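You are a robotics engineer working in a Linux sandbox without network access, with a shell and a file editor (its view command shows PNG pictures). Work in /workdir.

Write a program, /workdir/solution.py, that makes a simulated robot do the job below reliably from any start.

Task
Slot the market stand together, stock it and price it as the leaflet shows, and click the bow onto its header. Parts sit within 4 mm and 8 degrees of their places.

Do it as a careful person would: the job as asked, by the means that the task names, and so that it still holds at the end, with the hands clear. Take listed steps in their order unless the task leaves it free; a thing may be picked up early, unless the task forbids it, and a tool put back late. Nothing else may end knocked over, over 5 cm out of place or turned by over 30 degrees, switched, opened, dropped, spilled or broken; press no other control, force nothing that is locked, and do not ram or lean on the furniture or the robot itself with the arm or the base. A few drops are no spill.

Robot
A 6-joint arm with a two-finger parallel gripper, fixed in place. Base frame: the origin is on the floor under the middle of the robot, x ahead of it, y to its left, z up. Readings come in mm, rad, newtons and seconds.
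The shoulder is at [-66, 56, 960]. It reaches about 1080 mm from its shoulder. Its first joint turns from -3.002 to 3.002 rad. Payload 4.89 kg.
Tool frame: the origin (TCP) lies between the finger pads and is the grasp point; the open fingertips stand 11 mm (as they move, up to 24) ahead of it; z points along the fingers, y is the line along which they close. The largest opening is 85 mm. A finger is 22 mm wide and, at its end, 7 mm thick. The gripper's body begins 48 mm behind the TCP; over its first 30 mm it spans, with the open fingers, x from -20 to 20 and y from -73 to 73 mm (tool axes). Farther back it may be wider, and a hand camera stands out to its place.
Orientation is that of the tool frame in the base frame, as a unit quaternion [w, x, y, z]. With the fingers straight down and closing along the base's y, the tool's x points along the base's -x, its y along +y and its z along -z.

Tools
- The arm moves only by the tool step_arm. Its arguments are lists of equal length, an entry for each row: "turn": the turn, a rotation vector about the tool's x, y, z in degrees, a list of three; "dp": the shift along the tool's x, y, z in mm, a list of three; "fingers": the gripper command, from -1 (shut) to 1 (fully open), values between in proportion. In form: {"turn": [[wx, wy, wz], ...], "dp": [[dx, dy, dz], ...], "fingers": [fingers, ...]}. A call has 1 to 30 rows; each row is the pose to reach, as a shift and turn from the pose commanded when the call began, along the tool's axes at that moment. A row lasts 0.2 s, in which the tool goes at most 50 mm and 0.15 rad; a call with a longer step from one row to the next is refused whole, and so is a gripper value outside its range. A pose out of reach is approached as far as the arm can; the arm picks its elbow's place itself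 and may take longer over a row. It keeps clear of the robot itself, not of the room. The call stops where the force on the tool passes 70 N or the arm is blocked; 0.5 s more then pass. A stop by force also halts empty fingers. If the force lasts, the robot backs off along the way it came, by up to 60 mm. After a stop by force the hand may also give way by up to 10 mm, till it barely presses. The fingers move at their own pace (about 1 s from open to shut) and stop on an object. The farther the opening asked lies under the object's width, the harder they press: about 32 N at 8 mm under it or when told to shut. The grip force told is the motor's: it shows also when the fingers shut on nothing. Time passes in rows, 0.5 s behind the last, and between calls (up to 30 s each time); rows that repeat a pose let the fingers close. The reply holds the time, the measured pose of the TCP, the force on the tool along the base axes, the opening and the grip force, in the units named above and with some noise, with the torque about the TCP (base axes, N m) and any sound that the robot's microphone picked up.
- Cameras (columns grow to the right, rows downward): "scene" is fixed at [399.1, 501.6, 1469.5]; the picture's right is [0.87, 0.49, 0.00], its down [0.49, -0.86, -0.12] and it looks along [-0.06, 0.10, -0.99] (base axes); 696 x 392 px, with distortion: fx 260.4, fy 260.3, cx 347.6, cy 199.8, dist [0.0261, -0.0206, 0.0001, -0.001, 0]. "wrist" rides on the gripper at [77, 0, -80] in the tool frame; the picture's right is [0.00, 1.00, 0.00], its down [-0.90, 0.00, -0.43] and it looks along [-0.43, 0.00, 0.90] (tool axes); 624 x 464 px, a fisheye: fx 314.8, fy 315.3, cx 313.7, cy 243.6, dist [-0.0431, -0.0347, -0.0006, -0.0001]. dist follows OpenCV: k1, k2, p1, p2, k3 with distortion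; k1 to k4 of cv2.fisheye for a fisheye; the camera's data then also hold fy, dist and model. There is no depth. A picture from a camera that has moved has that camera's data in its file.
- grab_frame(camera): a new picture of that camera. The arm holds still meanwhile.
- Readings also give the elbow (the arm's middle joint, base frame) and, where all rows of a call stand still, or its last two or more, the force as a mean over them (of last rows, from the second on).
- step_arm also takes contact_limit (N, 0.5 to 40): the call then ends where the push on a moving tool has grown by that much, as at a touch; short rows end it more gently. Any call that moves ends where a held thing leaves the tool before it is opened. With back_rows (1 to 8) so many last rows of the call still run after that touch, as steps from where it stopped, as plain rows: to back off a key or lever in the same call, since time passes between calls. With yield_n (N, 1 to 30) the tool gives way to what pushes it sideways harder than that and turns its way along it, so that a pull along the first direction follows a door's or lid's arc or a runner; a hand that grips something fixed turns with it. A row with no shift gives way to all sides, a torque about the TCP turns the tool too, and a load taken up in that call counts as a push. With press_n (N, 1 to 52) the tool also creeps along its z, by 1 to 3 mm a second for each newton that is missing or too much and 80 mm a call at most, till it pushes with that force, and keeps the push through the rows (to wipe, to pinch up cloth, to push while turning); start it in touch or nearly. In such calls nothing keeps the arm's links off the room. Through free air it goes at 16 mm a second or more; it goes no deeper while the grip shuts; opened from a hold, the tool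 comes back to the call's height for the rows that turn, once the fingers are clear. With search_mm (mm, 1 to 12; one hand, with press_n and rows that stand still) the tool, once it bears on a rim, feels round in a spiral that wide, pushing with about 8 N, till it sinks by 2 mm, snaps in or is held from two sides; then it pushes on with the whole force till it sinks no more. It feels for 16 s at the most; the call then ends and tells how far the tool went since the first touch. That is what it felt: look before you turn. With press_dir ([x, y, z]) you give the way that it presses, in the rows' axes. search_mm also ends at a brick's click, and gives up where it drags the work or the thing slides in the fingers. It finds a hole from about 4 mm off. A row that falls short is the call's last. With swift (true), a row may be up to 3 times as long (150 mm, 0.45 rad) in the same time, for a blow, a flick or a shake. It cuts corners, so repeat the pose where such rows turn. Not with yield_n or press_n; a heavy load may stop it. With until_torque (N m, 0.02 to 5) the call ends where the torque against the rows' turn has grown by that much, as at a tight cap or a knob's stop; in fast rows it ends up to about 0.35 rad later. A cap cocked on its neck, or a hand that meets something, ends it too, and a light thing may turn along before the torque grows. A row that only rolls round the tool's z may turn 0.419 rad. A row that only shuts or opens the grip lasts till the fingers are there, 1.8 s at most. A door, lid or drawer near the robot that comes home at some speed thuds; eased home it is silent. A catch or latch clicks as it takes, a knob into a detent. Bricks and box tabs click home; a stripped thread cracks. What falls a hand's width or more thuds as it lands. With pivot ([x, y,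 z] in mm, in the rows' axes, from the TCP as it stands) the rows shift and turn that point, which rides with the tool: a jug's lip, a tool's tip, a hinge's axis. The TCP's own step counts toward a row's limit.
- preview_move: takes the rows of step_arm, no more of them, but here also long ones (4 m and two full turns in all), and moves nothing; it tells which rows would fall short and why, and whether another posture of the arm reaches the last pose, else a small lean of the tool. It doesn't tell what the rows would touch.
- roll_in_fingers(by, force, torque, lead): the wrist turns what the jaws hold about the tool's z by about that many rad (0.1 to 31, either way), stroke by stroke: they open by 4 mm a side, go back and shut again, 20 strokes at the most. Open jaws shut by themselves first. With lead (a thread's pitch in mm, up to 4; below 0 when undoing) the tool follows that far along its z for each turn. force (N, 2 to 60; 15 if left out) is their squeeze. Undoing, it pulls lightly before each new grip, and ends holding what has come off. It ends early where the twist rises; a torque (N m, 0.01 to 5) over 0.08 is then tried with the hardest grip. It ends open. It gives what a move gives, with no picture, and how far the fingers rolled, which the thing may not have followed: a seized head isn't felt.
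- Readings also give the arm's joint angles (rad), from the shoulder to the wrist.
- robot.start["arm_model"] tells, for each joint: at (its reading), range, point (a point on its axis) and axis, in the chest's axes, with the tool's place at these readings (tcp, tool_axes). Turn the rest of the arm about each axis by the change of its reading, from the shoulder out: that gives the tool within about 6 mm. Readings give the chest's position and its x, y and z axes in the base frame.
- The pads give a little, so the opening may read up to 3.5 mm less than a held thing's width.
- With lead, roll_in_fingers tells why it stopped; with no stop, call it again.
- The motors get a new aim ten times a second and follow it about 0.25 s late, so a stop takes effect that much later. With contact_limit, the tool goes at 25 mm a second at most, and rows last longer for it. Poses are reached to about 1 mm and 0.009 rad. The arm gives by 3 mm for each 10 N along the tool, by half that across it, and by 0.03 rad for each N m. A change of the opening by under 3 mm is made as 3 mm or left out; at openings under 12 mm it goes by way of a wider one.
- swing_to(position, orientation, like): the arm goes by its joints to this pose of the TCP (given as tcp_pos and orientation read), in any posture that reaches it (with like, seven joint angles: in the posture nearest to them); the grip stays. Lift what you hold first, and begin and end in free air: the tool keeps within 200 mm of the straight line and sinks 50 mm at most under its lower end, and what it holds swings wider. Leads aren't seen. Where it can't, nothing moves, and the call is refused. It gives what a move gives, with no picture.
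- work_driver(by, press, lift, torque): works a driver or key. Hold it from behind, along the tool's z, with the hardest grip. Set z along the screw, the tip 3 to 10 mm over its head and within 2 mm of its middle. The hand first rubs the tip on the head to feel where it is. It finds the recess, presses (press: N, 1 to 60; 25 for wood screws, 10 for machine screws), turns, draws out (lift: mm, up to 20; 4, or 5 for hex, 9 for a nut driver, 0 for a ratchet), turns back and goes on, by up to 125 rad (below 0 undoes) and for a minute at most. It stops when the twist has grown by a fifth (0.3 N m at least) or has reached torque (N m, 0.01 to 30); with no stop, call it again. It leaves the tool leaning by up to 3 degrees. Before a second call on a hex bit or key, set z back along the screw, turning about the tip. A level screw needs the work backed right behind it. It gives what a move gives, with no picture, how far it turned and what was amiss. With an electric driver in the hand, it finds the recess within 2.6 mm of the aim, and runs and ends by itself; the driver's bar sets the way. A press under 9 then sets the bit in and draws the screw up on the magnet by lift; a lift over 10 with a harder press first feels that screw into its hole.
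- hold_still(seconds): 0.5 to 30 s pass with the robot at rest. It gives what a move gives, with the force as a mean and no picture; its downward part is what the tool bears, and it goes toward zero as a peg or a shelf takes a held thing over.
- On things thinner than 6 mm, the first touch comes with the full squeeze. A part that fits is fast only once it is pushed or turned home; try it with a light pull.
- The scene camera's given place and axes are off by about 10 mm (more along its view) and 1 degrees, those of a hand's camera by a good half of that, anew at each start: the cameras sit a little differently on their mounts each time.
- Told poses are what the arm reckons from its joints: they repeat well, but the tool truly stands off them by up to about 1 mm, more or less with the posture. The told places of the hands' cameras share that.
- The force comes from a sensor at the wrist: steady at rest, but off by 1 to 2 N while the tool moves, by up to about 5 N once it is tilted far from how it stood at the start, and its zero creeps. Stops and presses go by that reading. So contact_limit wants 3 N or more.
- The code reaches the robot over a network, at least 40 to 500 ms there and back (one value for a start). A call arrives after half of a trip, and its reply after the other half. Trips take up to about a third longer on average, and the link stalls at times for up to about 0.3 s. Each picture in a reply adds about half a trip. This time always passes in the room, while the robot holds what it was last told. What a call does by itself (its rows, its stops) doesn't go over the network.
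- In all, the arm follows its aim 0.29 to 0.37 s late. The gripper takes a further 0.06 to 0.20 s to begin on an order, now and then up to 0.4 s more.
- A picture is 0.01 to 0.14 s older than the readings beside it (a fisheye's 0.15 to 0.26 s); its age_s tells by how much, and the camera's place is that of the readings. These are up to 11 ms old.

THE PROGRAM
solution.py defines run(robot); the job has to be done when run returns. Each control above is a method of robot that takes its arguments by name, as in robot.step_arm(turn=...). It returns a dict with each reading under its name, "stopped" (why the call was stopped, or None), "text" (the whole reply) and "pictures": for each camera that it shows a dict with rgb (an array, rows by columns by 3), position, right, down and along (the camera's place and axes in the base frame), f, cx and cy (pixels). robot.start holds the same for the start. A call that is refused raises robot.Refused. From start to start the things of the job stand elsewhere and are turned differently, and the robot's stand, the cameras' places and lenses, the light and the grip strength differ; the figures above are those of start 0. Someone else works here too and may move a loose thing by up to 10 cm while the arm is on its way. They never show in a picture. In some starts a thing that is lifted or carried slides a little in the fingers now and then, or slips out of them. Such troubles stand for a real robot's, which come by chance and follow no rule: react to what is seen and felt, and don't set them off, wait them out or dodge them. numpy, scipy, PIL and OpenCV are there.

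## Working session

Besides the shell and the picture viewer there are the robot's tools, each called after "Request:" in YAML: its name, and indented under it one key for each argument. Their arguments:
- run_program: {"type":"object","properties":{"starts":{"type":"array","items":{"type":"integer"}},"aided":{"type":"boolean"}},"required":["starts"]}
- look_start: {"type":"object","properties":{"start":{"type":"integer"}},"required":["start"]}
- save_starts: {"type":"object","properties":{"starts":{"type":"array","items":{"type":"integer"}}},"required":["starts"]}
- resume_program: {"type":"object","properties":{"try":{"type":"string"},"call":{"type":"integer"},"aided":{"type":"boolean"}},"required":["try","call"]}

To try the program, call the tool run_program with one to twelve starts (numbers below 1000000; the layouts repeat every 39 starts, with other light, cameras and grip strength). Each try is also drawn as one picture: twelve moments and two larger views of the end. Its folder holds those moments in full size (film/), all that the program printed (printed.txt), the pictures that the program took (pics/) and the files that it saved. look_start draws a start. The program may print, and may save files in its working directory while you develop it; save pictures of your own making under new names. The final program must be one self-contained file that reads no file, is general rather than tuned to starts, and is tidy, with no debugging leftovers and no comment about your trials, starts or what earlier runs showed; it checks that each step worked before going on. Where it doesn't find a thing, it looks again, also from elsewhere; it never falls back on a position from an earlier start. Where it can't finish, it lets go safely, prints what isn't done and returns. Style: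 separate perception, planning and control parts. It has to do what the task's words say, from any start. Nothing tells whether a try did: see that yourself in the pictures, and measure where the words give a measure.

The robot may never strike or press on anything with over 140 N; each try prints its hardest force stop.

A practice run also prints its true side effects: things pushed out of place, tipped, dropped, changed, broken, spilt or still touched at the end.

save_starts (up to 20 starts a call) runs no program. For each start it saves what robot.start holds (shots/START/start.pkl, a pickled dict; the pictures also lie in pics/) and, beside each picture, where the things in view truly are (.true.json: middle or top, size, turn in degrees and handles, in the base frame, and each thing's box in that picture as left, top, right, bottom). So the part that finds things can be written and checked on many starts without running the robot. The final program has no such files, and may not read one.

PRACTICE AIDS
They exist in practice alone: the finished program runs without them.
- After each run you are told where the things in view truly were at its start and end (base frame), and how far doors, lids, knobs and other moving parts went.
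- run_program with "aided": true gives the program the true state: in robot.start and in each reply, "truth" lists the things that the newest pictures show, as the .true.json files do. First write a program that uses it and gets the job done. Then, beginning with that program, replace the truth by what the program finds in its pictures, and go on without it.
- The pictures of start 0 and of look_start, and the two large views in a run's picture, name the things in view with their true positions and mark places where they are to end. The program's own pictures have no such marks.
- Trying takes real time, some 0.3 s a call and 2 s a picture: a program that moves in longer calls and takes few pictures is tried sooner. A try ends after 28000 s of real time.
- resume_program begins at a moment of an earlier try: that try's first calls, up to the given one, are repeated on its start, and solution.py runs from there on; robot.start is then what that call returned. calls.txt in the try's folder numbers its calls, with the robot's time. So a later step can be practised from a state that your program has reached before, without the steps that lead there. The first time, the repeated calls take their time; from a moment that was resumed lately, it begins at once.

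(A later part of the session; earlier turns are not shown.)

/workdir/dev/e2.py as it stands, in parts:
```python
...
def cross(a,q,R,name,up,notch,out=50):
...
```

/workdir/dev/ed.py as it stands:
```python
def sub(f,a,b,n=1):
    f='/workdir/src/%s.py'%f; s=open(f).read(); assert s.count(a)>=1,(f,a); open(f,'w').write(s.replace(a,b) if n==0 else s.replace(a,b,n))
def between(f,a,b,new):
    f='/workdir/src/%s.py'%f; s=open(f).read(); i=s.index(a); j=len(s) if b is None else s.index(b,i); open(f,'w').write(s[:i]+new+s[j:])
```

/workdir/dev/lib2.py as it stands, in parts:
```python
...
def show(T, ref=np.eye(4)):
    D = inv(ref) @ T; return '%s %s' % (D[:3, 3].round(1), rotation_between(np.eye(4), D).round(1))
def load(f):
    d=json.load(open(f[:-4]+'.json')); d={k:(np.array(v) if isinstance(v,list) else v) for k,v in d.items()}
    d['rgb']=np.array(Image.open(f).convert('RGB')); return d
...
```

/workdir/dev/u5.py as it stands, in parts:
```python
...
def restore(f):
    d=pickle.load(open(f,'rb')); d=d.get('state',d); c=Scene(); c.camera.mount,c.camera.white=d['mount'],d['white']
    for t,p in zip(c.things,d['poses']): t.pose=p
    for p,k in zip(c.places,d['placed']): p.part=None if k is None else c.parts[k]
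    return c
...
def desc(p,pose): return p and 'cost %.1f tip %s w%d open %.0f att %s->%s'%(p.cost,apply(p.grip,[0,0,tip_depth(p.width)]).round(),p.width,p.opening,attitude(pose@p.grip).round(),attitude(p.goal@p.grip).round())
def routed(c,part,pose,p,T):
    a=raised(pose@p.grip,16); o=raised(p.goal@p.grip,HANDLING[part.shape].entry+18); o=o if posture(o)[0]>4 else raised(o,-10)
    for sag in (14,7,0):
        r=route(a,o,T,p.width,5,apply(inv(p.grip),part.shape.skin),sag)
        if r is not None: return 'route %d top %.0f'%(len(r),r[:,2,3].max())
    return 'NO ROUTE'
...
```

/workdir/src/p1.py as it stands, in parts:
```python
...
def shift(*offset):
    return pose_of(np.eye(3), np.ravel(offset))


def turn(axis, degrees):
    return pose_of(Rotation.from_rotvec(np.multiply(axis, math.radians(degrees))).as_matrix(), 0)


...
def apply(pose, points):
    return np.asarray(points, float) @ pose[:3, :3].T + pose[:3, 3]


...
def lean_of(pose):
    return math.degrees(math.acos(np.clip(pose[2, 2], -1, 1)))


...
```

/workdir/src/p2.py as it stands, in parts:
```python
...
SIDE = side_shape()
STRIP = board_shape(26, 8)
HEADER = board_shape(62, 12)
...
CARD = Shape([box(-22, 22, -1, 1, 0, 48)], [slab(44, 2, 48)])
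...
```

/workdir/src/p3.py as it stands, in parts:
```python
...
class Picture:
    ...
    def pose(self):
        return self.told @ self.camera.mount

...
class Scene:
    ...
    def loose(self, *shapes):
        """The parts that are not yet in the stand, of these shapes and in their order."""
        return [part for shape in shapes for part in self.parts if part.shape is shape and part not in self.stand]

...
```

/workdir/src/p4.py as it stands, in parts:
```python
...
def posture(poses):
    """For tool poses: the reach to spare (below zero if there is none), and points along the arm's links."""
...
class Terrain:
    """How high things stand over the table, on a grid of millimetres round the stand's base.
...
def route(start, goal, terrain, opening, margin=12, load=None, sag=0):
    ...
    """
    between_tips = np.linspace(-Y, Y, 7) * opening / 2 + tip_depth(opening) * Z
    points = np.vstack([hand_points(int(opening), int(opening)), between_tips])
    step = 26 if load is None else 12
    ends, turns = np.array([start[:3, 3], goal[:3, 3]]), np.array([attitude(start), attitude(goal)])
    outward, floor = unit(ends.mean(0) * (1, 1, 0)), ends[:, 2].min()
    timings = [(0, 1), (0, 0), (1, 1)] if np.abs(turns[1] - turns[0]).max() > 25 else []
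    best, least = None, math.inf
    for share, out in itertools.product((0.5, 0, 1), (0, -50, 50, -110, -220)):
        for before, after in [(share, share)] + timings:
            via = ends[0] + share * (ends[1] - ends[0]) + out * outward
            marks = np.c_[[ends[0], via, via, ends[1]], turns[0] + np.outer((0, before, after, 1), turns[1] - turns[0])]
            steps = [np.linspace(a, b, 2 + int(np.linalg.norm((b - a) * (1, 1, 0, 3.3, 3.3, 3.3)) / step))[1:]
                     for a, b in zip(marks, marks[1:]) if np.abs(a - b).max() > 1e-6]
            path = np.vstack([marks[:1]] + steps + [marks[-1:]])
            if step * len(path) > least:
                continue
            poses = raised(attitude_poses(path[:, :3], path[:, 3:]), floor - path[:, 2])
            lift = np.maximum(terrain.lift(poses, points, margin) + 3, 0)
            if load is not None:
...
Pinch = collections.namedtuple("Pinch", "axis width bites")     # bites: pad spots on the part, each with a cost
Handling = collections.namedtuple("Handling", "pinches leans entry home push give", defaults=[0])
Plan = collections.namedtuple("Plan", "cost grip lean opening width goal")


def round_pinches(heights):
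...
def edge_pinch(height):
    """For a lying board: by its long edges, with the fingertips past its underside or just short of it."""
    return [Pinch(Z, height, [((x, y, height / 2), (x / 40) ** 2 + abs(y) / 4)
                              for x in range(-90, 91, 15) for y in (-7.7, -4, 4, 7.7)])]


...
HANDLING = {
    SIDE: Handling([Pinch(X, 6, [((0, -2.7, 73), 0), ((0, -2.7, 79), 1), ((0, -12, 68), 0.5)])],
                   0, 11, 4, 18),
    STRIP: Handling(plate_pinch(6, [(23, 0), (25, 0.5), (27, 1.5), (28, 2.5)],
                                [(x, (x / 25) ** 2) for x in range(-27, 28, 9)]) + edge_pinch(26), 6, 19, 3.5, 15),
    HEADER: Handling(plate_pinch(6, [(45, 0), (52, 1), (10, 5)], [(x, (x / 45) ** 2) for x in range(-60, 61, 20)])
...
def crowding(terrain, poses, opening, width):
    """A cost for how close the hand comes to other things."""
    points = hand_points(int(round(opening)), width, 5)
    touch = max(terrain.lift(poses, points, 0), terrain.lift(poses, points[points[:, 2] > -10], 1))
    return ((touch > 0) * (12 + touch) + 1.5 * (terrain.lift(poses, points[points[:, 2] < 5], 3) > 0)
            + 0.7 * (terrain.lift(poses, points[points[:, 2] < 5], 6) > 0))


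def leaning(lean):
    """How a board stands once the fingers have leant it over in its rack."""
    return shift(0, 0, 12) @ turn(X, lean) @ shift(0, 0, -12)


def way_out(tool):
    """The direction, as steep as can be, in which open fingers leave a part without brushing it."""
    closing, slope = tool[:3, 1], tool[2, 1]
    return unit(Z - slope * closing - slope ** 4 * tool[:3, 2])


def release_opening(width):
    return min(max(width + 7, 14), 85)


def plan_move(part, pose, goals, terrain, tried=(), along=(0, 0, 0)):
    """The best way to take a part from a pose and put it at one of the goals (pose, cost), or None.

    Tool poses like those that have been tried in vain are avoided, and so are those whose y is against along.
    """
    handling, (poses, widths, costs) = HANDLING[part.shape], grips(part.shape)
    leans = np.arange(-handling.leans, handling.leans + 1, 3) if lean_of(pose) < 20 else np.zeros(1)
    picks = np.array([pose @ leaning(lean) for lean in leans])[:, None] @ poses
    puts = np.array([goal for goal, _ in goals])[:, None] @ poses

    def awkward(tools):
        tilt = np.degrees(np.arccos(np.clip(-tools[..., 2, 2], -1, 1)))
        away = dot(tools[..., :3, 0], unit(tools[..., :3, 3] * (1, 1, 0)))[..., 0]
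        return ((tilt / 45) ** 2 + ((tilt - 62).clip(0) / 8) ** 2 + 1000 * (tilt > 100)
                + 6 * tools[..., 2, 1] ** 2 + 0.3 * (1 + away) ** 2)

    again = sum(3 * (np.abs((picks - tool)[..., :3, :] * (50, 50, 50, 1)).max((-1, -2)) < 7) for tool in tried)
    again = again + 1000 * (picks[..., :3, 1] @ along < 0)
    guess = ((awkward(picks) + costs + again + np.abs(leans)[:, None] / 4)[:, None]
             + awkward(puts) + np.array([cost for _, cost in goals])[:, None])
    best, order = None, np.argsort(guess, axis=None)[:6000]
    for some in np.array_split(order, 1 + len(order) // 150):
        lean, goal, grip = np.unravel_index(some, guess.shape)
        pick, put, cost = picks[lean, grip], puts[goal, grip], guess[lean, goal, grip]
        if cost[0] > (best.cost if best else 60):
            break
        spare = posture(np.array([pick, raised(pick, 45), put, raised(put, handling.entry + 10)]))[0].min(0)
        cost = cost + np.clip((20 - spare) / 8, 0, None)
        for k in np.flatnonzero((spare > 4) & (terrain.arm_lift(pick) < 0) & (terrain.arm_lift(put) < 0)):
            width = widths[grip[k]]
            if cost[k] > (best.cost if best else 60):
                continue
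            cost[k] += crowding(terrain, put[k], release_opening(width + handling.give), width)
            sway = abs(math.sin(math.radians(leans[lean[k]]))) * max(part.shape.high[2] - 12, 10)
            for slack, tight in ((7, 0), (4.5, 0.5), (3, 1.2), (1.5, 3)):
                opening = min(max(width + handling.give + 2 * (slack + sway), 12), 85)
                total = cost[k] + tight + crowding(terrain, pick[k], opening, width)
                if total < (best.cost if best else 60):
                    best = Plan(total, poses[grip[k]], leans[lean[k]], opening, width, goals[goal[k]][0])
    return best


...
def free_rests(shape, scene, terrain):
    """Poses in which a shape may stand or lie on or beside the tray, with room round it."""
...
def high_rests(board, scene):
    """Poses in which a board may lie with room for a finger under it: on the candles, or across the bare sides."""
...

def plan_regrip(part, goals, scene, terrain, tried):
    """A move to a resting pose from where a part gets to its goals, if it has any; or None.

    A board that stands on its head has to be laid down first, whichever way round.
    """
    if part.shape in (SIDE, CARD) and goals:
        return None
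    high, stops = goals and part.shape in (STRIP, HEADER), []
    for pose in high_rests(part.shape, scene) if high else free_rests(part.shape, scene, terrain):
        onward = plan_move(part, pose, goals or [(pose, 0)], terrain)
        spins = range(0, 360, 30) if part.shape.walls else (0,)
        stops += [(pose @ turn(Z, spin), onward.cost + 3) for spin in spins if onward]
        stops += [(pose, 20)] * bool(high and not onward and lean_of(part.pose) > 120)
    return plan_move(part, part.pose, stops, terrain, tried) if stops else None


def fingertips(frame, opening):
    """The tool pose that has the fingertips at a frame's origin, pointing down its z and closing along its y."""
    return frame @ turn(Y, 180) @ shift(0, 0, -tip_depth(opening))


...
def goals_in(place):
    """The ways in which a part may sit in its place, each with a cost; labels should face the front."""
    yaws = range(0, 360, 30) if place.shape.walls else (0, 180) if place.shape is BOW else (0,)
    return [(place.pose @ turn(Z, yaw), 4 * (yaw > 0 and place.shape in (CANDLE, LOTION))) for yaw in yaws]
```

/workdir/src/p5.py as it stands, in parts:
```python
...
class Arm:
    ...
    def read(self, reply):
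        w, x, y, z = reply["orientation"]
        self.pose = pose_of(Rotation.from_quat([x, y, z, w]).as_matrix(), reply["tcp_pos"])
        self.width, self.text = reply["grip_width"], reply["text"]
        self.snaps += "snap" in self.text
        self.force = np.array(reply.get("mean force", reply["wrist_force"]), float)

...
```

View /workdir/runs/063_start300133/film.png

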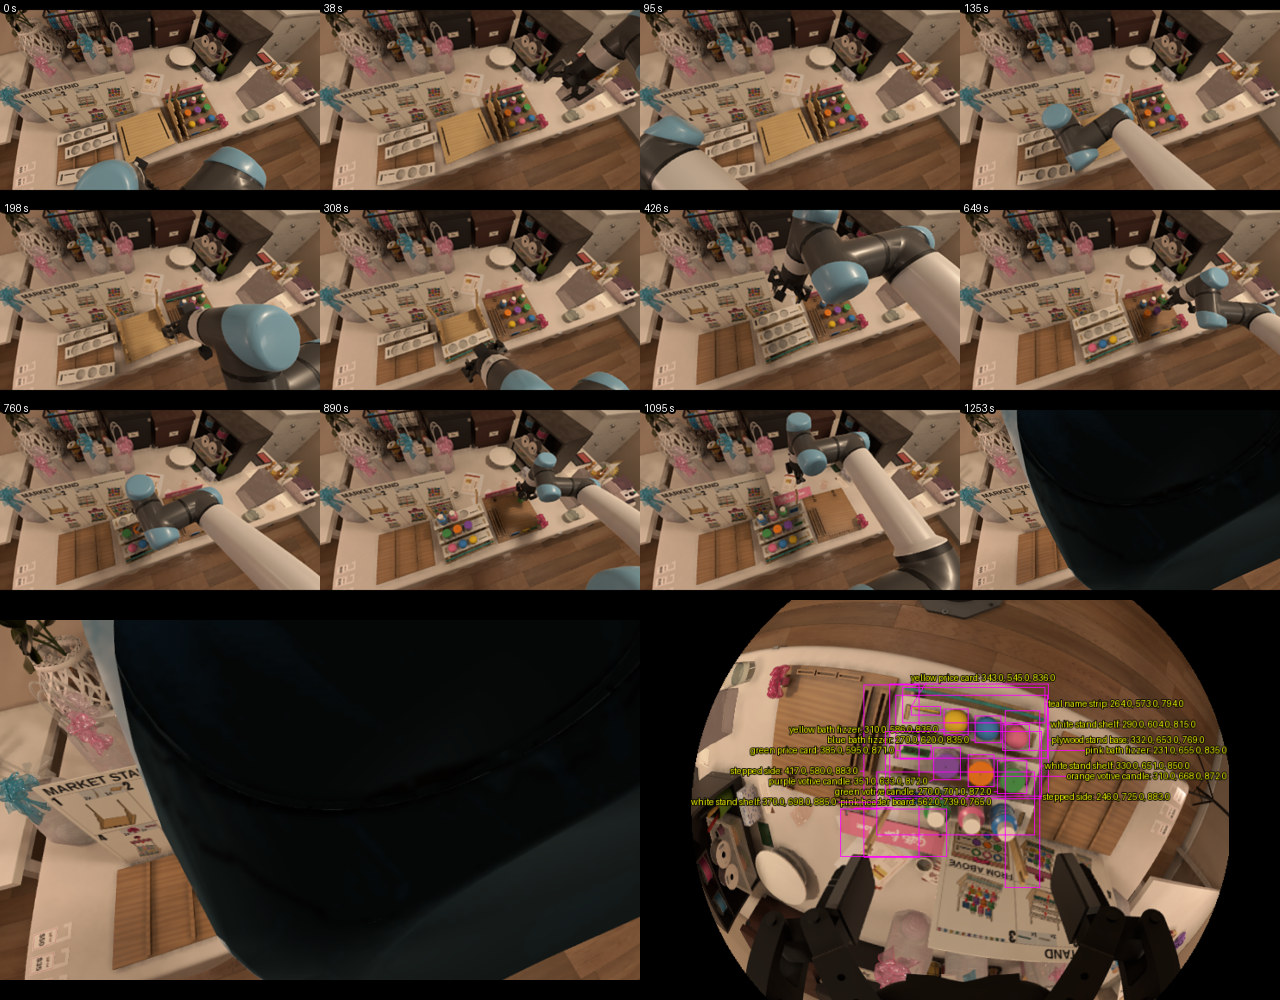

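```bash
cd /workdir && cat dev/u4.py; python3 dev/u4.py 2>/dev/null | grep -iE "header|strip|side" | head -40; ls shots | wc -l; python3 - <<'EOF'
import json,glob
f=sorted(glob.glob('/workdir/shots/0/pics/*.true.json'))
for x in f[:1]:
    d=json.load(open(x))
    for t in (d if isinstance(d,list) else d.get('things',d)): print(str(t)[:200])
EOF
```

```text
import glob,re
for d in sorted(glob.glob('runs/0[3-6]*')):
    try: L=open(d+'/log.txt').read().split('\n'); S={int(l.split()[0]):l for l in open(d+'/steps.txt')}
    except Exception: continue
    if any('INDUCED' in l for l in L): continue
    nd=[l[13:] for l in L if l.startswith('SET not done')]
    for i,l in enumerate(L):
        if l.startswith('DROP'):
            m=re.search(r'call (\d+)',L[i-1])
            if not m: continue
            k=int(m.group(1)); name=l[5:l.index('[')].strip()
            def wf(k):
                if k not in S: return '-'
                m=re.search(r'-> \[(.*?)\] \[.*?\] \[.*?\] (\S+) (\S+)',S[k]); return '%s/%s@%.0f'%(m.group(2),m.group(3),float(m.group(1).split(',')[2]))
            print(d[5:].replace('start',''),name,re.sub(r'\s+',' ',re.sub(r'\.\d?','',l[l.index('['):l.index(']')+1])),*[wf(j) for j in (k-1,k,k+1)],'FAIL' if any(x.startswith(name) for x in nd) else '')
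034_1502 header [ 61 72 211] 8.0/37.6@971 0.0/29.1@1032 0.0/30.4@1032 FAIL
038_2623 header [268 150 29] 6.1/20.3@849 0.0/17.9@850 0.0/18.2@850 FAIL
044_5148 right side [213 7 42 ] - 0.0/29.1@890 0.0/28.9@1019 
045_5667 left side [195 -23 41] - 0.0/24.8@889 0.0/24.2@1018 
060_7316 name strip [320 130 68] - 0.0/32.9@872 0.0/32.7@1004 
063_300133 header [149 171 148] 5.9/38.7@898 0.0/31.8@970 0.0/32.0@1062 FAIL
063_300174 header [203 162 77] 6.1/25.6@850 0.0/20.5@898 0.0/20.9@1004 FAIL
39
{'name': 'plywood stand base', 'centre': [506.0, 628.0, 769.0], 'size': [270.0, 232.0, 18.0], 'yaw': -48.0, 'tilt': 0, 'foot_top_z': [760.0, 778.0], 'box': [353, 153, 459, 268]}
{'name': 'stepped side', 'centre': [628.0, 498.0, 884.0], 'size': [6.0, 227.0, 231.0], 'yaw': -45.0, 'tilt': 0, 'foot_top_z': [768.0, 999.0], 'box': [382, 261, 518, 289]}
{'name': 'stepped side', 'centre': [654.0, 473.0, 884.0], 'size': [6.0, 227.0, 231.0], 'yaw': -45.0, 'tilt': 0, 'foot_top_z': [768.0, 999.0], 'box': [386, 274, 525, 303]}
{'name': 'pink header board', 'centre': [839.0, 528.0, 799.0], 'size': [256.0, 6.0, 62.0], 'yaw': -45.0, 'tilt': 0, 'foot_top_z': [768.0, 830.0], 'box': [481, 255, 531, 363]}
{'name': 'teal name strip', 'centre': [819.0, 508.0, 781.0], 'size': [256.0, 6.0, 26.0], 'yaw': -45.0, 'tilt': 0, 'foot_top_z': [768.0, 794.0], 'box': [470, 258, 511, 359]}
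{'name': 'white stand shelf', 'centre': [225.0, 781.0, 783.0], 'size': [256.0, 56.0, 14.0], 'yaw': -45.0, 'tilt': 0, 'foot_top_z': [776.0, 790.0], 'box': [321, 68, 365, 159]}
{'name': 'pink bath fizzer', 'centre': [703.0, 361.0, 790.0], 'size': [40.0, 40.0, 44.0], 'yaw': -45.0, 'tilt': 0, 'foot_top_z': [768.0, 812.0], 'box': [416, 326, 435, 347]}
{'name': 'blue bath fizzer', 'centre': [747.0, 317.0, 790.0], 'size': [40.0, 40.0, 44.0], 'yaw': -45.0, 'tilt': 0, 'foot_top_z': [768.0, 812.0], 'box': [424, 350, 443, 373]}
{'name': 'yellow bath fizzer', 'centre': [659.0, 404.0, 790.0], 'size': [40.0, 40.0, 44.0], 'yaw': -45.0, 'tilt': 0, 'foot_top_z': [768.0, 812.0], 'box': [408, 303, 428, 322]}
{'name': 'yellow price card', 'centre': [656.0, 328.0, 792.0], 'size': [44.0, 2.0, 48.0], 'yaw': -45.0, 'tilt': 3, 'foot_top_z': [768.0, 816.0], 'box': [400, 329, 410, 353]}
{'name': 'white stand shelf', 'centre': [285.0, 841.0, 783.0], 'size': [256.0, 56.0, 14.0], 'yaw': -45.0, 'tilt': 0, 'foot_top_z': [776.0, 790.0], 'box': [350, 60, 395, 151]}
{'name': 'green votive candle', 'centre': [793.0, 363.0, 793.0], 'size': [40.0, 40.0, 50.0], 'yaw': -45.0, 'tilt': 0, 'foot_top_z': [768.0, 818.0], 'box': [448, 343, 472, 368]}
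{'name': 'orange votive candle', 'centre': [706.0, 451.0, 793.0], 'size': [40.0, 40.0, 50.0], 'yaw': -45.0, 'tilt': 0, 'foot_top_z': [768.0, 818.0], 'box': [432, 296, 455, 317]}
{'name': 'purple votive candle', 'centre': [750.0, 407.0, 793.0], 'size': [40.0, 40.0, 50.0], 'yaw': -45.0, 'tilt': 0, 'foot_top_z': [768.0, 818.0], 'box': [440, 319, 463, 343]}
{'name': 'green price card', 'centre': [697.0, 288.0, 792.0], 'size': [44.0, 2.0, 48.0], 'yaw': -45.0, 'tilt': 3, 'foot_top_z': [768.0, 816.0], 'box': [406, 352, 417, 377]}
{'name': 'white stand shelf', 'centre': [345.0, 901.0, 783.0], 'size': [256.0, 56.0, 14.0], 'yaw': -45.0, 'tilt': 0, 'foot_top_z': [776.0, 790.0], 'box': [377, 53, 424, 143]}
```

```bash
cd /workdir && python3 - <<'EOF'
exec(open('/workdir/dev/ed.py').read())
sub('p4','''def leaning(lean):
    """How a board stands once the fingers have leant it over in its rack."""
    return shift(0, 0, 12) @ turn(X, lean) @ shift(0, 0, -12)
''','''def leaning(lean):
    """How a board stands once the fingers have leant it over in its rack, or have tipped it up about its foot."""
    pivot = 12 * Z * (abs(lean) < TIP_UP)
    return shift(pivot) @ turn(X, lean) @ shift(-pivot)


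def leans_of(shape, pose):
    """The angles by which shutting fingers may turn a shape in this pose."""
    if lean_of(pose) < 20:
        return np.arange(-HANDLING[shape].leans, HANDLING[shape].leans + 1, 3)
    return np.array([0, -TIP_UP * np.sign(pose[2, 1])] if shape in (STRIP, HEADER) else [0])
''')
sub('p4','''Plan = collections.namedtuple("Plan", "cost grip lean opening width goal")
''','''Plan = collections.namedtuple("Plan", "cost grip lean opening width goal")
TIP_UP = 21     # a hand that takes a lying board by its faces slants by this much, to keep the wrist off the table
''')
sub('p4','''    leans = np.arange(-handling.leans, handling.leans + 1, 3) if lean_of(pose) < 20 else np.zeros(1)
''','''    leans = leans_of(part.shape, pose)
''')
sub('p4','''    again = again + 1000 * (picks[..., :3, 1] @ along < 0)
''','''    again = again + 1000 * (picks[..., :3, 1] @ along < 0) + 1000 * np.outer(leans != 0, np.abs(poses[:, 2, 1]) > 0.5)
''')
sub('p4','''            sway = abs(math.sin(math.radians(leans[lean[k]]))) * max(part.shape.high[2] - 12, 10)
''','''            sway = abs(apply(leaning(leans[lean[k]]), max(part.shape.high[2], 22) * Z)[1])
''')
EOF
python3 dev/u5.py runs/063_start300133 runs/063_start300217 runs/063_start300258
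```

```text
300133 header r=924 cost 38.9 tip [-78.   1.  31.] w62 open 76 att [  3.  20. -81.]->[ -3. -20.  98.] route 62 top 1048 5.1s
      then cost 14.2 tip [ 0.  0. 36.] w6 open 64 att [ 87. -22. -76.]->[  0.  -0. 102.] route 61 top 1081
300133 name strip r=911 cost 33.4 tip [-32.   1.  13.] w26 open 40 att [ 1. 10. 96.]->[ -2. -10. -79.] route 57 top 1049 2.7s
      then cost 14.2 tip [ 1.  0. 14.] w6 open 39 att [ 89. -14.  99.]->[ -1.  -5. -74.] route 58 top 961
300217 header r=903 cost 43.5 tip [-94.   0.  31.] w62 open 76 att [ 2. 30. 94.]->[ -2. -30. -86.] route 62 top 1042 3.9s
      then cost 14.2 tip [-1.  0. 36.] w6 open 64 att [ 86. -26. -73.]->[  1.   5. 100.] route 59 top 1082
300217 name strip r=890 cost 32.9 tip [-17.   1.  13.] w26 open 40 att [-0. 10. 89.]->[ -2. -10. -80.] route 55 top 1049 1.6s
      then cost 14.2 tip [ 1.  0. 14.] w6 open 39 att [ 89. -10.  96.]->[ -1.  -5. -77.] route 58 top 961
300258 header r=876 cost 38.9 tip [-78.   1.  31.] w62 open 76 att [ 3. 20. 99.]->[ -3. -20. -80.] route 61 top 1047 4.9s
      then cost 14.2 tip [ 0.  0. 36.] w6 open 64 att [ 86. -26. -73.]->[  0.  -0. 104.] route 61 top 1081
300258 name strip r=863 cost 32.0 tip [-16.   1.  13.] w26 open 40 att [ 0.  5. 96.]->[ -1.  -5. -75.] route 56 top 1048 1.8s
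      then cost 14.2 tip [ 1.  0. 14.] w6 open 39 att [ 88. -18. 102.]->[ -2.  -5. -71.] route 58 top 961
```

```bash
cd /workdir && sed -n 347,695p src/p3.py
```

```text
def jolts(shape, spreads):
    """Motions in a shape's frame about its middle, each axis moving its ends by so much."""
    half = shape.high - shape.middle
    scale = np.r_[1, 1, 1, np.degrees(1 / np.hypot(np.roll(half, 1), np.roll(half, 2)))]
    return shift(shape.middle) @ twist(spreads * scale) @ shift(-shape.middle)


def climb(shape, poses, score, spreads):
    """Improves each of the poses by random steps of these spreads."""
    random = np.random.default_rng(0)
    for spread in spreads:
        trials = poses[:, None] @ jolts(shape, np.vstack([np.zeros(6), spread * random.standard_normal((11, 6))]))
        poses = trials[np.arange(len(poses)), score(trials).argmax(1)]
    return poses


def colour_guesses(shape, pictures, maps, ground):
    """The level poses, apart from each other, in which the shape lies best within the evidence for it."""
    lift = (shape.high - shape.low).min() / 2
    promise = lookup(pictures, maps, ground[:, None] + np.outer((0.5, 1, 1.5), lift * Z)).sum(1)
    poses = np.array([shift(spot) for spot in ground[np.argsort(-promise)[:400]]]) @ rests(shape)[:, None]
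    scores = [lookup(pictures, maps, apply_all(some, shape.spots[:40])) @ np.where(shape.coloured[:40], 1, -1)
              for some in poses]
    return distinct(shape, np.vstack(poses), np.concatenate(scores), 10 if shape is BOW else 5, 22)


def landings(shape, last, terrain, count=4000):
    """Poses in which a shape that fell from a pose might come to rest on the terrain."""
    random = np.random.default_rng(0)
    attitudes = np.array([shift(-shape.middle), *rests(shape, 360)])
    poses = (shift(apply(last, shape.middle)) @ turn(Z, yaw_of(last))
             @ twist(random.standard_normal((count, 6)) * (45, 35, 0, 0, 0, 18)) @ random.choice(attitudes, count))

    def resting(trials):
        return raised(trials, terrain.lift(trials, shape.spots, 0))

    return resting(climb(shape, poses, lambda trials: -resting(trials)[..., 2, :] @ np.r_[shape.middle, 1],
                         np.outer((25, 15, 10, 6), (0, 0, 0, 1, 1, 1))))


def edge_guesses(shape, pictures, maps, poses):
    """Climbs from many rough poses to the few in which the shape lies best on edges and within its colour."""
    samples = shape.edges[::1 + len(shape.edges) // 90]

    def votes(trials):
        total = lookup(pictures, maps, apply_all(trials, shape.spots[:30])).mean(-1) / 3 if maps else 0
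        for picture, field in zip(pictures, fields):
            points = apply_all(trials, samples[:, :3])
            along = unit(picture.project(apply_all(trials, samples[:, :3] + samples[:, 3:6])) - picture.project(points))
            total -= ((along @ (1, -1j)) ** 2 * lookup([picture], [field], points)).real.mean(-1)
        return total

    for blur, count, gap, spreads in ((3, 250, 8, (8, 6, 5, 4, 3)), (1.5, 80, 6, (4, 3, 3, 2, 2, 1.5, 1.5, 1))):
        fields = [ndimage.gaussian_filter(edge_field(picture.image), blur) for picture in pictures]
        poses = climb(shape, distinct(shape, poses, votes(poses), count, gap), votes, spreads)
    return distinct(shape, poses, votes(poses), 10, 8)


class Hunt:
    """Tries poses for a thing; keeps the one that explains the pictures best, and the share of its outline found."""

    def __init__(self, thing, pictures, things, searching=True):
        self.thing, self.pictures, self.things = thing, pictures, things
        self.others = [other for other in things if other is not thing]
        self.maps = [evidence(picture, thing.colour, self.others, searching) for picture in pictures if thing.colour]
        self.merit, self.support, self.pose = 0, 0.0, thing.pose

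    def attempt(self, poses, spread=None, favour=1.0):
        thing = self.thing
        for thing.pose in poses:
            support = fit([thing], self.pictures, self.things, thing.play if spread is None else spread)
            if self.maps:
                explained = sum(image[silhouette(picture, thing.pose, thing.shape.hulls)].sum()
                                for picture, image in zip(self.pictures, self.maps))
            else:
                spots = apply(thing.pose, thing.shape.spots)
                explained = max(picture.shows(spots, self.others).mean() for picture in self.pictures) > 0.6
            merit = favour * support * max(explained, 0) ** 0.7
            if merit > self.merit:
                self.merit, self.support, self.pose = merit, support, thing.pose
        thing.pose = self.pose

    def hop(self):
        """Tries all sorts of slants near the best pose so far."""
        random, shape = np.random.default_rng(0), self.thing.shape
        for tip in (12, 9, 6, 4):
            steps = jolts(shape, random.standard_normal((10, 6)) * (3, 3, 3, tip, tip, tip))
            flips = np.array([turn(Z, 180 * (shape is BOW and k % 2)) for k in range(10)])
            self.attempt(self.pose @ flips @ steps, FALLEN_PLAY)


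class Scene:
    """What is known of the things on the table."""

    def __init__(self):
        self.camera = Camera()
        self.base, self.tray, self.leaflet = Thing("base", BASE), Thing("tray", TRAY), Thing("leaflet", LEAFLET)
        self.places = leaflet_places(self.base)
        self.parts = [Thing(place.name, place.shape, place.colour) for place in self.places]
        self.things = [self.base, self.tray, self.leaflet] + self.parts

    @property
    def stand(self):
        return [self.base] + [place.part for place in self.places if place.part]

    def loose(self, *shapes):
        """The parts that are not yet in the stand, of these shapes and in their order."""
        return [part for shape in shapes for part in self.parts if part.shape is shape and part not in self.stand]

    def racks(self, shape):
        """The tray's places for this shape that no other part takes up."""
        poses = [self.tray.pose @ rack for rack in RACKS.get(shape, ())]
        return [pose for pose in poses
                if all(part.pose is None or distance(part.pose, pose) > 12 for part in self.parts)]

    def sockets(self, shape):
        """The free places in the stand that a shape fits into."""
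        return [place.pose for place in self.places
                if (place.shape is shape or place.shape.walls and shape.walls) and place.part is None
                and all(support.part for support in place.supports)]

    def find_base_and_tray(self, pictures, frame):
        """Sets both roughly, with a leaflet close behind; returns whether they show."""
        yaws = range(-45, 46, 2)
        [(score, base)] = find_outline(BASE, pictures, frame @ shift(0, 0, 18), yaws, 1)
        trays = [found for found in find_outline(TRAY, pictures, frame @ shift(0, 0, 16), yaws, 3)
                 if distance(found[1], base) > 250]
        note('base/tray', score, [t[0] for t in trays])  #DEV
        if score < 0.28 or not trays or trays[0][0] < 0.18:
            return False
        self.base.pose, self.leaflet.pose = base, base @ shift(-215, 125, 0)
        self.set_tray(trays[0][1])
        return True

    def set_tray(self, pose):
        """Puts the tray on the table, with the boards that its racks may hold."""
        self.tray.pose, boards = at_height(pose, TABLE), self.loose(SIDE, STRIP, HEADER)
        for board, rack in zip(boards, RACKS[SIDE] + RACKS[STRIP] + RACKS[HEADER]):
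            board.pose = self.tray.pose @ rack

    def find_tray(self, pictures):
        """Tries the tray where it is and at the best place for each of several turns; returns whether it shows."""
        frame, trials = at_height(self.base.pose, TABLE + 16), []
        guesses = [pose for yaw in range(-18, 19, 6)
                   for _, pose in find_outline(TRAY, pictures, frame, (yaw - 2, yaw, yaw + 2), 2)
                   if distance(pose, self.base.pose) > 250]
        for pose in [self.tray.pose] + guesses:
            self.set_tray(pose)
            for spread in ((10, 10, 0, 0, 0, 2.5), (4, 4, 0, 0, 0, 2)):
                support = fit([self.tray], pictures, self.things, spread)
                self.set_tray(self.tray.pose)
            trials.append((support, self.tray.pose))
        support, pose = max(trials, key=lambda trial: trial[0])
        note('tray', '%.2f' % support, ' '.join('%.2f@%.0f' % (s, distance(p, pose)) for s, p in trials))  #DEV
        self.set_tray(pose)
        return support > 0.35

    def find_leaflet(self, pictures):
        """Places the leaflet, which the arm must keep clear of; unless it shows, it is taken to be close."""
        trials = [(0.4, self.leaflet.pose)]
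        for back, yaw in itertools.product((125, 150, 175), (0, -4, 4)):
            self.leaflet.pose = self.base.pose @ turn(Z, yaw) @ shift(-215, back, 0)
            trials.append((fit([self.leaflet], pictures, self.things, (12, 10, 0, 0, 0, 2)), self.leaflet.pose))
        self.leaflet.pose = max(trials, key=lambda trial: trial[0])[1]
        note('leaflet', max(t[0] for t in trials), show(self.leaflet.pose, self.base.pose), self.camera.white)  #DEV

    def shelf_guesses(self, pictures):
        """Where the pictures suggest a level shelf, at the heights of the shelves' rails, the base and the table."""
        yaws = [yaw + flip for yaw in range(-44, 45, 2) for flip in (0, 180)]
        return [pose for height in (30, 14)
                for _, pose in find_outline(SHELF, pictures, at_height(self.base.pose, TABLE + height), yaws, 5)]

    def find_shelves(self, pictures):
        """Looks for the shelves that have no pose yet."""
        lost = [part for part in self.loose(SHELF) if part.pose is None]
        for pose in self.shelf_guesses(pictures) if lost else ():
            if lost and all(t.pose is None or distance(t.pose, pose) > 40 for t in self.loose(SHELF)):
                lost[0].pose = pose
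                if fit(lost[:1], pictures, self.things, (5, 5, 0, 0, 0, 2)) > 0.45:
                    lost.pop(0)
                else:
                    lost[0].pose = None

    def confirm(self, thing, pictures, scale=1.0):
        """Refines the pose of a thing at rest; if the pictures don't show it there, it is left as it was."""
        before = thing.pose
        support = fit([thing], pictures, self.things, scale * thing.play)
        colour = coverage(thing, pictures, self.things) if thing.colour else None
        note('  confirm', thing.name, '%.2f' % support, colour and round(colour, 2), show(thing.pose, before))  #DEV
        if support > 0.25 and (colour is None or colour > (0.18 if support > 0.45 else 0.3)):
            return True
        thing.pose = before
        return False

    def find_in_racks(self, part, pictures):
        """Tries the free racks for a part, first those where most of its colour shows."""
        part.pose, trials = None, []
        for part.pose in self.racks(part.shape):
            trials.append((part.colour and coverage(part, pictures, self.things) or 0, part.pose))
        for _, part.pose in sorted(trials, key=lambda trial: -trial[0]):
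            if self.confirm(part, pictures):
                return True
        part.pose = None
        return False

    def mistaken(self, hunt):
        """Whether what was found fits a missing good of the same colour better; if so, that is taken to be there."""
        part = hunt.thing
        for twin in self.loose(FIZZER, CANDLE, LOTION) if part.shape.walls else ():
            if twin is not part and twin.colour == part.colour and twin.pose is None:
                rival = Hunt(twin, hunt.pictures, hunt.others)
                rival.attempt([part.pose])
                note('  twin', part.name, '%.2f' % hunt.support, twin.name, '%.2f' % rival.support)  #DEV
                if rival.support > max(hunt.support, 0.4):
                    return True
                twin.pose = None
        return False

    def search(self, part, pictures, terrain, centre, reach, last=None):
        """Looks for a part round a centre, and at any slant if it fell from a last pose; returns whether it shows."""
        shape, racked = part.shape, self.find_in_racks(part, pictures)
        if racked and last is None and shape is not BOW:
            return True
        hunt, guesses = Hunt(part, pictures, self.things), []
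        hunt.attempt([part.pose] * racked + self.sockets(shape), favour=1.2)
        if hunt.maps and (shape is BOW or not racked):
            guesses = colour_guesses(shape, pictures, hunt.maps, terrain.ground(centre, reach))
            hunt.attempt([pose for pose in guesses if lean_of(pose) < 1], favour=1.2)
            hunt.attempt([pose for pose in guesses if lean_of(pose) > 1], FALLEN_PLAY)
        elif shape is SHELF:
            guesses = self.shelf_guesses(pictures)
        if last is not None:
            hunt.attempt([last], FALLEN_PLAY)
            if not shape.small:
                rough = np.array([last, *guesses, *landings(shape, last, terrain)])
                hunt.attempt(edge_guesses(shape, pictures, hunt.maps, rough), (4, 4, 4, 5, 3, 2))
            elif 0 < hunt.support < 0.6:
                hunt.hop()
        if hunt.support and shape is CARD and lean_of(part.pose) > 45:
            part.pose = price_upright(part.pose, pictures)
            hunt.support = fit([part], pictures, self.things, part.play)
        if hunt.support and self.mistaken(hunt):
            return self.search(part, pictures, terrain, centre, reach, last)
        colour = hunt.support and part.colour and coverage(part, pictures, self.things) or 0
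        note('  search', part.name, '%.2f %.2f' % (hunt.support, colour), hunt.support and show(part.pose, self.tray.pose))  #DEV
        if (hunt.support < 0.3 or colour < 0.35) if part.colour else hunt.support < 0.55:
            part.pose = None
        elif shape.walls and lean_of(part.pose) < 0.1:
            part.pose = pose_of(self.tray.pose[:3, :3], part.pose[:3, 3])
        elif shape in (STRIP, HEADER, CARD) and last is not None and part.pose[:3, 0] @ last[:3, 0] < 0:
            part.pose = part.pose @ turn(Z, 180)
        return part.pose is not None

    def fit_in_hand(self, part, picture, opening):
        """Measures how a part has slid and swung between the pads; returns the share of its outline found.

        A pose far from the expected one has to fit clearly better to be believed, and boards don't slide upwards.
        """
        shape = clip_shape(17.6 * opening / 78) if part.shape is BOW else part.shape
        others, bite = [t for t in self.things if t is not part], picture.hand @ shift(0, 0, tip_depth(opening) - 9)
        swing, trials = 3 if part.shape.small else 0.7, []
        for slide, scale, doubt in ((0, 1, 0), (0, 3, 0.12), (8, 1.7, 0.18), (16, 1.7, 0.18)):
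            if not slide or trials[0][0] < 0.42:
                seen = Thing(part.name, shape, part.colour, shift(-slide * Z) @ part.pose)
                spread = (1.5 * scale, 0.4, 2 * scale, 0.4, swing * scale, 0.4)
                support = fit([seen], [picture], others + [seen], spread, bite)
                risen = not shape.small and seen.middle[2] > part.middle[2] + 2.5
                trials.append((0 if risen else support, doubt, seen.pose))
        support, _, pose = max(trials, key=lambda trial: trial[0] - trial[1])
        note('  in hand %.2f' % support, show(inv(bite) @ pose @ inv(part.pose) @ bite), *['%.2f' % t[0] for t in trials])  #DEV
        part.pose = pose if support > 0.25 else part.pose
        return support

    def audit(self, pictures, held=None):
        """Marks the goods whose colour is gone from where they stood; returns whether there are any."""
        for part in self.parts:
            if part.shape.walls and part.pose is not None and part is not held:
                colour = coverage(part, pictures, self.things)
                if colour is not None and colour < 0.2:
                    note('SET astray', part.name, colour)  #DEV
                    self.lose(part)
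        return any(part.astray for part in self.parts)

    def lose(self, part):
        part.astray = True
        for place in self.places:
            place.part = None if place.part is part else place.part

    @property
    def tray_load(self):
        """The tray and the loose parts on it."""
        return [self.tray] + [part for part in self.loose(*PLAY) if part.pose is not None
                              and (np.abs(apply(inv(self.tray.pose), part.middle)[:2]) < TRAY.high[:2] + 5).all()]

    def before_tray(self, reach):
        """The loose parts on the table that the tray would sweep along if it were pulled so far."""
        swept = np.array(box(TRAY.low[0] - 5, TRAY.high[0] + 5, TRAY.low[1] - reach, TRAY.low[1], -5, 20))
        return [part for part in self.loose(*PLAY) if part.pose is not None and part not in self.tray_load
                and inside(apply(inv(self.tray.pose) @ part.pose, part.shape.skin), swept[None]).any()]

    def follow(self, group, pictures, reach):
        """Follows the tray or the base, with what it holds, if it has clearly moved; returns whether it shows."""
        starts, trials = [thing.pose for thing in group], []

        def carry(pose):
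            for thing, start in zip(group, starts):
                thing.pose = pose @ inv(starts[0]) @ start

        for x, y in ((0, 0), *itertools.product(range(-reach, reach + 1, 30), repeat=2)):
            if not trials or trials[0][0] < 0.42:
                carry(starts[0] @ shift(x, y, 0))
                spread = (12, 12, 0, 0, 0, 3) if trials else (2, 2, 0, 0, 0, 0.5)
                trials.append((fit(group[:1], pictures, self.things, spread) - 0.08 * bool(trials), group[0].pose))
        support, pose = max(trials, key=lambda trial: trial[0])
        note('  follow', group[0].name, '%.2f %.2f' % (trials[0][0], support), show(pose, starts[0]))  #DEV
        carry(pose if support > 0.35 and (distance(pose, starts[0]) > 4 or angle(pose, starts[0]) > 2) else starts[0])
        return support > 0.35

    def track_stand(self, pictures, scale=1.0):
        """Refines the stand's pose; returns the share of its outline found."""
        return fit(self.stand, pictures, self.things, scale * np.array((1.5, 1.5, 0, 0, 0, 0.4)))

    def misfit(self, part, place, pictures):
        """How far a part is from its place, as a share of what can be put down to its play and to the measurement.

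        None if the pictures don't show it near there.
        """
        small, hunt = part.shape.small, Hunt(part, pictures, self.things, searching=False)
        if part.shape is CARD:
            hunt.attempt([place.pose @ turn(X, lean) for lean in (0, 8, -8)], (1.5, 0.6, 0.4, 5, 0.5, 2), favour=1.3)
            if hunt.support < 0.6:
                hunt.hop()
        else:
            hunt.attempt([part.pose], (2, 2, 2, 3, 3, 3) if small else (2, 2, 3, 2, 2, 1), favour=1.3)
        support = hunt.support
        colour = coverage(part, pictures, self.things) if part.colour else None
        note('  misfit', part.name, '%.2f' % support, colour and round(colour, 2), show(part.pose, place.pose))  #DEV
        if support < 0.25 or (colour is not None and colour < (0.18 if support > 0.45 else 0.3)):
            return None
        off = inv(place.pose) @ part.pose
        turned = lean_of(off) if part.shape.walls else min(angle(off, turn(Z, yaw)) for yaw in (0, 180))
        shifted = np.linalg.norm(apply(off, part.shape.middle) - part.shape.middle)
        _, swayed, risen = np.abs(apply(off, part.shape.skin) - part.shape.skin).max(0)
        if part.shape is CARD:
            return max(shifted / 5, turned / 6, swayed / 4.6)
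        return max(shifted / 5, turned / 10) if small else max(shifted / 3.4, turned / 7, risen / 4)
```

```bash
cd /workdir && for r in 063_start300133 063_start300174 038_start2623 034_start1502; do echo == $r; grep -A400 "FILL header" runs/$r/log.txt | grep -vE "^   pic|confirm|misfit|follow" | head -16 | cut -c1-150; ls runs/$r/s*.pkl | tail -3; done
```

```text
== 063_start300133
FILL header after call 804
pulls header [(0.5, 0, 0)]
MOVE header cost 0.5 [ 0.  0. 36.] 0 20.0 [  0.  -0. -78.]
  gripped header 5.9 [-0.3 -0.   0.1] [ 0.1 -0.2 -0. ]
  in hand 0.78 [0.  0.3 1.8] [ 0.1 -0.3  0.2] 0.78 0.89
!! call 823 1095.4 [557.0, 687.7, 970.2] 0.0 heard: thud
!! call 823 1095.4 [557.0, 687.7, 970.2] 0.0 stopped in row 4: the held thing left the tool; the commanded pose is now the measured one
DROP header [149.1 171.7 148.1] [ 0.1 -0.1 -2.8]
SET it slipped out of the fingers
  search header 0.64 0.82 [-202.3  154.7    4.6] [-91.   -2.5   3.3]
  search header 0.69 0.81 [-202.4  154.     5.2] [-90.5  -2.6   3.4]
final review
SET there is no way to take it
  search header 0.67 0.82 [-202.4  154.5    4.8] [-90.8  -2.5   3.5]
  search header 0.69 0.81 [-202.4  154.1    4.8] [-90.5  -2.5   3.4]
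SET there is no way to take it
runs/063_start300133/s0767.pkl
runs/063_start300133/s0804.pkl
runs/063_start300133/s0922.pkl
== 063_start300174
FILL header after call 886
pulls header [(4.6, 0, 0)]
MOVE header cost 4.6 [-23.   0.  37.] 6 30.452846326765346 [  4.  20. -78.]
  gripped header 6.1 [-0.2 -0.2  0.1] [-0.4  0.  -0. ]
  in hand 0.65 [ 0.2 -0.2  1.2] [-0.1 -0.2 -0. ] 0.65 0.68
!! call 904 1589.6 [659.5, 662.2, 898.3] 0.0 stopped in row 4: the held thing left the tool; the commanded pose is now the measured one
DROP header [203.2 162.8  77.7] [ 3.4  0.2 -3.8]
SET it slipped out of the fingers
  search header 0.48 0.87 [-107.9   94.1   70.1] [-171.    -0.7    0.5]
  search header 0.42 0.84 [-108.9   93.9   70.5] [-170.6   -0.5   -0.1]
final review
SET there is no way to take it
  search header 0.63 0.84 [-108.7   94.1   70.4] [-179.8   -0.6   -0. ]
  search header 0.60 0.83 [-109.    93.8   70.7] [-179.8   -0.4   -0.2]
SET there is no way to take it
final review
runs/063_start300174/s0742.pkl
runs/063_start300174/s0886.pkl
runs/063_start300174/s0991.pkl
== 038_start2623
FILL header after call 613
pulls header [(5.0, 0, 0)]
MOVE header cost 5.0 [42.  0. 36.] 6 30.452846326765346 [ -1. -10.  96.] 
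  gripped header 6.1 [ 0.4  0.2 -0.2] [-0.  -0.2 -0.2]
  in hand 0.68 [ 0.1 -0.1  0.6] [-0.  -0.1  0. ] 0.68 0.67
!! call 628 915.9 [795.6, 487.2, 850.1] 0.0 stopped in row 9: the held thing left the tool; the commanded pose is now the measured one
DROP header [268.6 150.1  29.6] [5.1 0.2 1.2]
SET header it slipped out of the fingers
  tray [81.7] [-0.  -2.5 -0. ] [0. 0. 0.]
  search header 0.17 0.43 [-9.5 92.7 11.3] [-90.1   0.9   1.7]
  tray [79.7] [ 0.  -3.3 -0. ] [0. 0. 0.]
  search header 0.11 0.02 [-307.6   47.   201.5] [-0.1  0.  -1.8]
  tray [80.6] [-0.2 -3.2 -0. ] [0.  0.  0.1]
  search header 0.28 0.43 [ 4.6 99.9 11.3] [  -2.4 -125.4 -125.2]
SET header it was not found
  tray [81.] [-0.1 -3.1 -0. ] [0. 0. 0.]
runs/038_start2623/s0585.pkl
runs/038_start2623/s0613.pkl
runs/038_start2623/s0736.pkl
== 034_start1502
FILL header after call 570
MOVE header cost 4.0 [-1.  0. 36.] 6 30.452846326765346 [ 0.  5. 95.]
  gripped header 6.1 [ 0.3  0.8 -0.3] [ 0.2 -0.   0.1]
!! call 583 888.2 [624.9, 483.8, 971.2] 8.0 heard: thud
!! call 584 891.2 [578.2, 618.8, 1032.1] 0.0 heard: thud, thud, thud, thud
!! call 584 891.2 [578.2, 618.8, 1032.1] 0.0 stopped in row 13: the held thing left the tool; the commanded pose is now the measured one
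DROP header [ 61.4  72.8 211.5] [1.1 0.7 1. ]
SET header it slipped out of the fingers
!! call 585 892.3 [578.2, 618.9, 1032.1] 0.0 heard: thud
  search header 0.19 0.49 [-250.2  102.     2.4] [-69.2 -70.   73.5]
  search header 0.15 0.19 [-271.5    1.9  134.4] [ 60.7 -83.1 -84.2]
  search header 0.10 0.24 [-276.3  140.     3.1] [-69.6  68.5 -67.2]
SET header it was not found
SET not done header it was not found
SET not done bow what it rests on is missing
runs/034_start1502/s0545.pkl
runs/034_start1502/s0570.pkl
runs/034_start1502/s0620.pkl
```

```bash
cd /workdir && cat > dev/u7.py <<'EOF'
import sys
args=sys.argv[1:]; sys.argv=sys.argv[:1]
exec(open('/workdir/dev/u5.py').read())
for f in args:
    c=restore(f); shape=HEADER if c.places[2].part else STRIP; part=c.loose(shape)[0]; place=next(p for p in c.places if p.shape is shape)
    T=Terrain(c,[t for t in c.things if t is not part]); t=time.time()
    print(f,show(part.pose,c.base.pose),'direct',desc(plan_move(part,part.pose,goals_in(place),T),part.pose))
    p=plan_regrip(part,goals_in(place),c,T,[]); print('  ',desc(p,part.pose),p and routed(c,part,part.pose,p,T),'%.1fs'%(time.time()-t))
    if p:
        print('   crowd',crowding(T,part.pose@p.grip,p.opening,p.width),crowding(T,p.goal@p.grip,release_opening(p.width),p.width),posture(part.pose@p.grip)[0], show(p.goal,c.base.pose))
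        q=plan_move(part,p.goal,goals_in(place),T); print('      then',desc(q,p.goal),q and routed(c,part,p.goal,q,T))
EOF
python3 dev/u7.py runs/063_start300133/s0922.pkl runs/063_start300174/s0991.pkl; grep -n "def finger_boxes" -B8 -A14 src/p3.py
```

```text
runs/063_start300133/s0922.pkl [119.1 183.6   4.8] [-90.5   1.   -0.2] direct None
   cost 35.8 tip [42.  1. 31.] w62 open 76 att [-0. 21. 91.]->[ -7. -19. -69.] NO ROUTE 4.8s
   crowd 13.871092745774376 0.7 35.42311467744071 [-52.6  20.4 140. ] [  -0.1  127.2 -127.2]
      then cost 14.2 tip [ 0.  0. 36.] w6 open 64 att [ 86. -28. -72.]->[  0.  -0. 102.] route 60 top 1081
runs/063_start300174/s0991.pkl [210.7 164.9  70.7] [-179.6    7.9   -0.3] direct None
   None None 1.6s
42-        return shift(self.middle) @ turn(Z, yaw_of(self.pose))
43-
44-
45-def tip_depth(opening):
46-    """How far the fingertips stand ahead of the TCP."""
47-    return math.sqrt(57.1 ** 2 - (opening / 2 - 5.2) ** 2) - 32.7
48-
49-
50:def finger_boxes(opening):
51-    """The two fingers in the tool frame: pad, rib, and the chains of boxes that stand for their links."""
52-    tip, half = tip_depth(opening), opening / 2
53-    one = [box(-11, 11, half, half + 7.5, tip - 38, tip), box(-7, 7, half, half + 14, tip - 40, tip - 6)]
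54-    for wide, start, end in ((19.5, (half + 7.5, tip - 44.5), (12.7, -77)),
55-                             (14, (half + 7.5, tip - 44.5), (half + 25.5, tip - 51)),
56-                             (14, (half + 25.5, tip - 51), (56 + 0.25 * min(half, 28), -64 - 0.55 * half))):
57-        one += [box(-wide, wide, y - 6.5, y + 6.5, z - 6.5, z + 8.5)
58-                for y, z in np.linspace(start, end, 2 + int(math.dist(start, end) / 10))]
59-    return np.array([[b[0], min(side * b[1], side * b[4]), b[2], b[3], max(side * b[1], side * b[4]), b[5], 0]
60-                     for b in one for side in (1, -1)])
61-
62-
63-class Camera:
64-    """What has been learnt about the wrist camera: its mounting error and its colour cast."""
```

```bash
cd /workdir && python3 - <<'EOF'
exec(open('/workdir/dev/ed.py').read())
sub('p4','''    """For a lying board: by its long edges, with the fingertips past its underside or just short of it."""
    return [Pinch(Z, height, [((x, y, height / 2), (x / 40) ** 2 + abs(y) / 4)
                              for x in range(-90, 91, 15) for y in (-7.7, -4, 4, 7.7)])]
''','''    """For a lying board: by its long edges, with the fingertips past its underside or just short of it."""
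    return [Pinch(Z, height, [((x, side * y, height / 2), (x / 40) ** 2 + y - 6)
                              for x in range(-80, 81, 20) for y in (7.7, 9.3, 11) for side in (1, -1)])]
''')
sub('p4','''    for share, out in itertools.product((0.5, 0, 1), (0, -50, 50, -110, -220)):
        for before, after in [(share, share)] + timings:
            via = ends[0] + share * (ends[1] - ends[0]) + out * outward
''','''    for aside, share, out in itertools.product((0, 200), (0.5, 0, 1), (0, -50, 50, -110, -220)):
        for before, after in [] if aside and best is not None else [(share, share)] + timings:
            via = ends[0] + share * (ends[1] - ends[0]) + out * outward + aside * np.cross(outward, Z)
''')
between('p4','def plan_regrip(','def fingertips(','''def plan_regrip(part, goals, scene, terrain, tried):
    """A move to a resting pose from where a part gets to its goals, if it has any; or None.

    A header that stands on its head is let go at a slant, so that it comes to lie on the tray.
    """
    if part.shape in (SIDE, CARD) and goals:
        return None
    high, stops = goals and part.shape in (STRIP, HEADER), []
    for pose in high_rests(part.shape, scene) if high else free_rests(part.shape, scene, terrain):
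        onward = plan_move(part, pose, goals or [(pose, 0)], terrain)
        spins = range(0, 360, 30) if part.shape.walls else (0,)
        stops += [(pose @ turn(Z, spin), onward.cost + 3) for spin in spins if onward]
    if part.shape is HEADER and lean_of(part.pose) > 135:
        stops += [(scene.tray.pose @ shift(50, 0, 10) @ turn(X, 135) @ shift(-HEADER.high * Z), 25)]
    return plan_move(part, part.pose, stops, terrain, tried) if stops else None


''')
EOF
grep -n "def fingertips" -B3 -A2 src/p4.py; cat dev/ed.py; time python3 dev/u7.py runs/063_start300133/s0922.pkl runs/063_start300174/s0991.pkl
```

```text
380-    return plan_move(part, part.pose, stops, terrain, tried) if stops else None
381-
382-
383:def fingertips(frame, opening):
384-    """The tool pose that has the fingertips at a frame's origin, pointing down its z and closing along its y."""
385-    return frame @ turn(Y, 180) @ shift(0, 0, -tip_depth(opening))
def sub(f,a,b,n=1):
    f='/workdir/src/%s.py'%f; s=open(f).read(); assert s.count(a)>=1,(f,a); open(f,'w').write(s.replace(a,b) if n==0 else s.replace(a,b,n))
def between(f,a,b,new):
    f='/workdir/src/%s.py'%f; s=open(f).read(); i=s.index(a); j=len(s) if b is None else s.index(b,i); open(f,'w').write(s[:i]+new+s[j:])
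runs/063_start300133/s0922.pkl [119.1 183.6   4.8] [-90.5   1.   -0.2] direct None
   cost 26.2 tip [37. -3. 31.] w62 open 76 att [-0. 21. 91.]->[ -7. -19. -69.] NO ROUTE 6.8s
   crowd 0.0 2.2 35.3131462879287 [-52.6  20.4 140. ] [  -0.1  127.2 -127.2]
      then cost 14.2 tip [ 0.  0. 36.] w6 open 64 att [ 86. -28. -72.]->[  0.  -0. 102.] route 60 top 1081
runs/063_start300174/s0991.pkl [210.7 164.9  70.7] [-179.6    7.9   -0.3] direct None
   None None 2.1s
real	0m9.734s
user	0m9.837s
sys	0m0.096s
```

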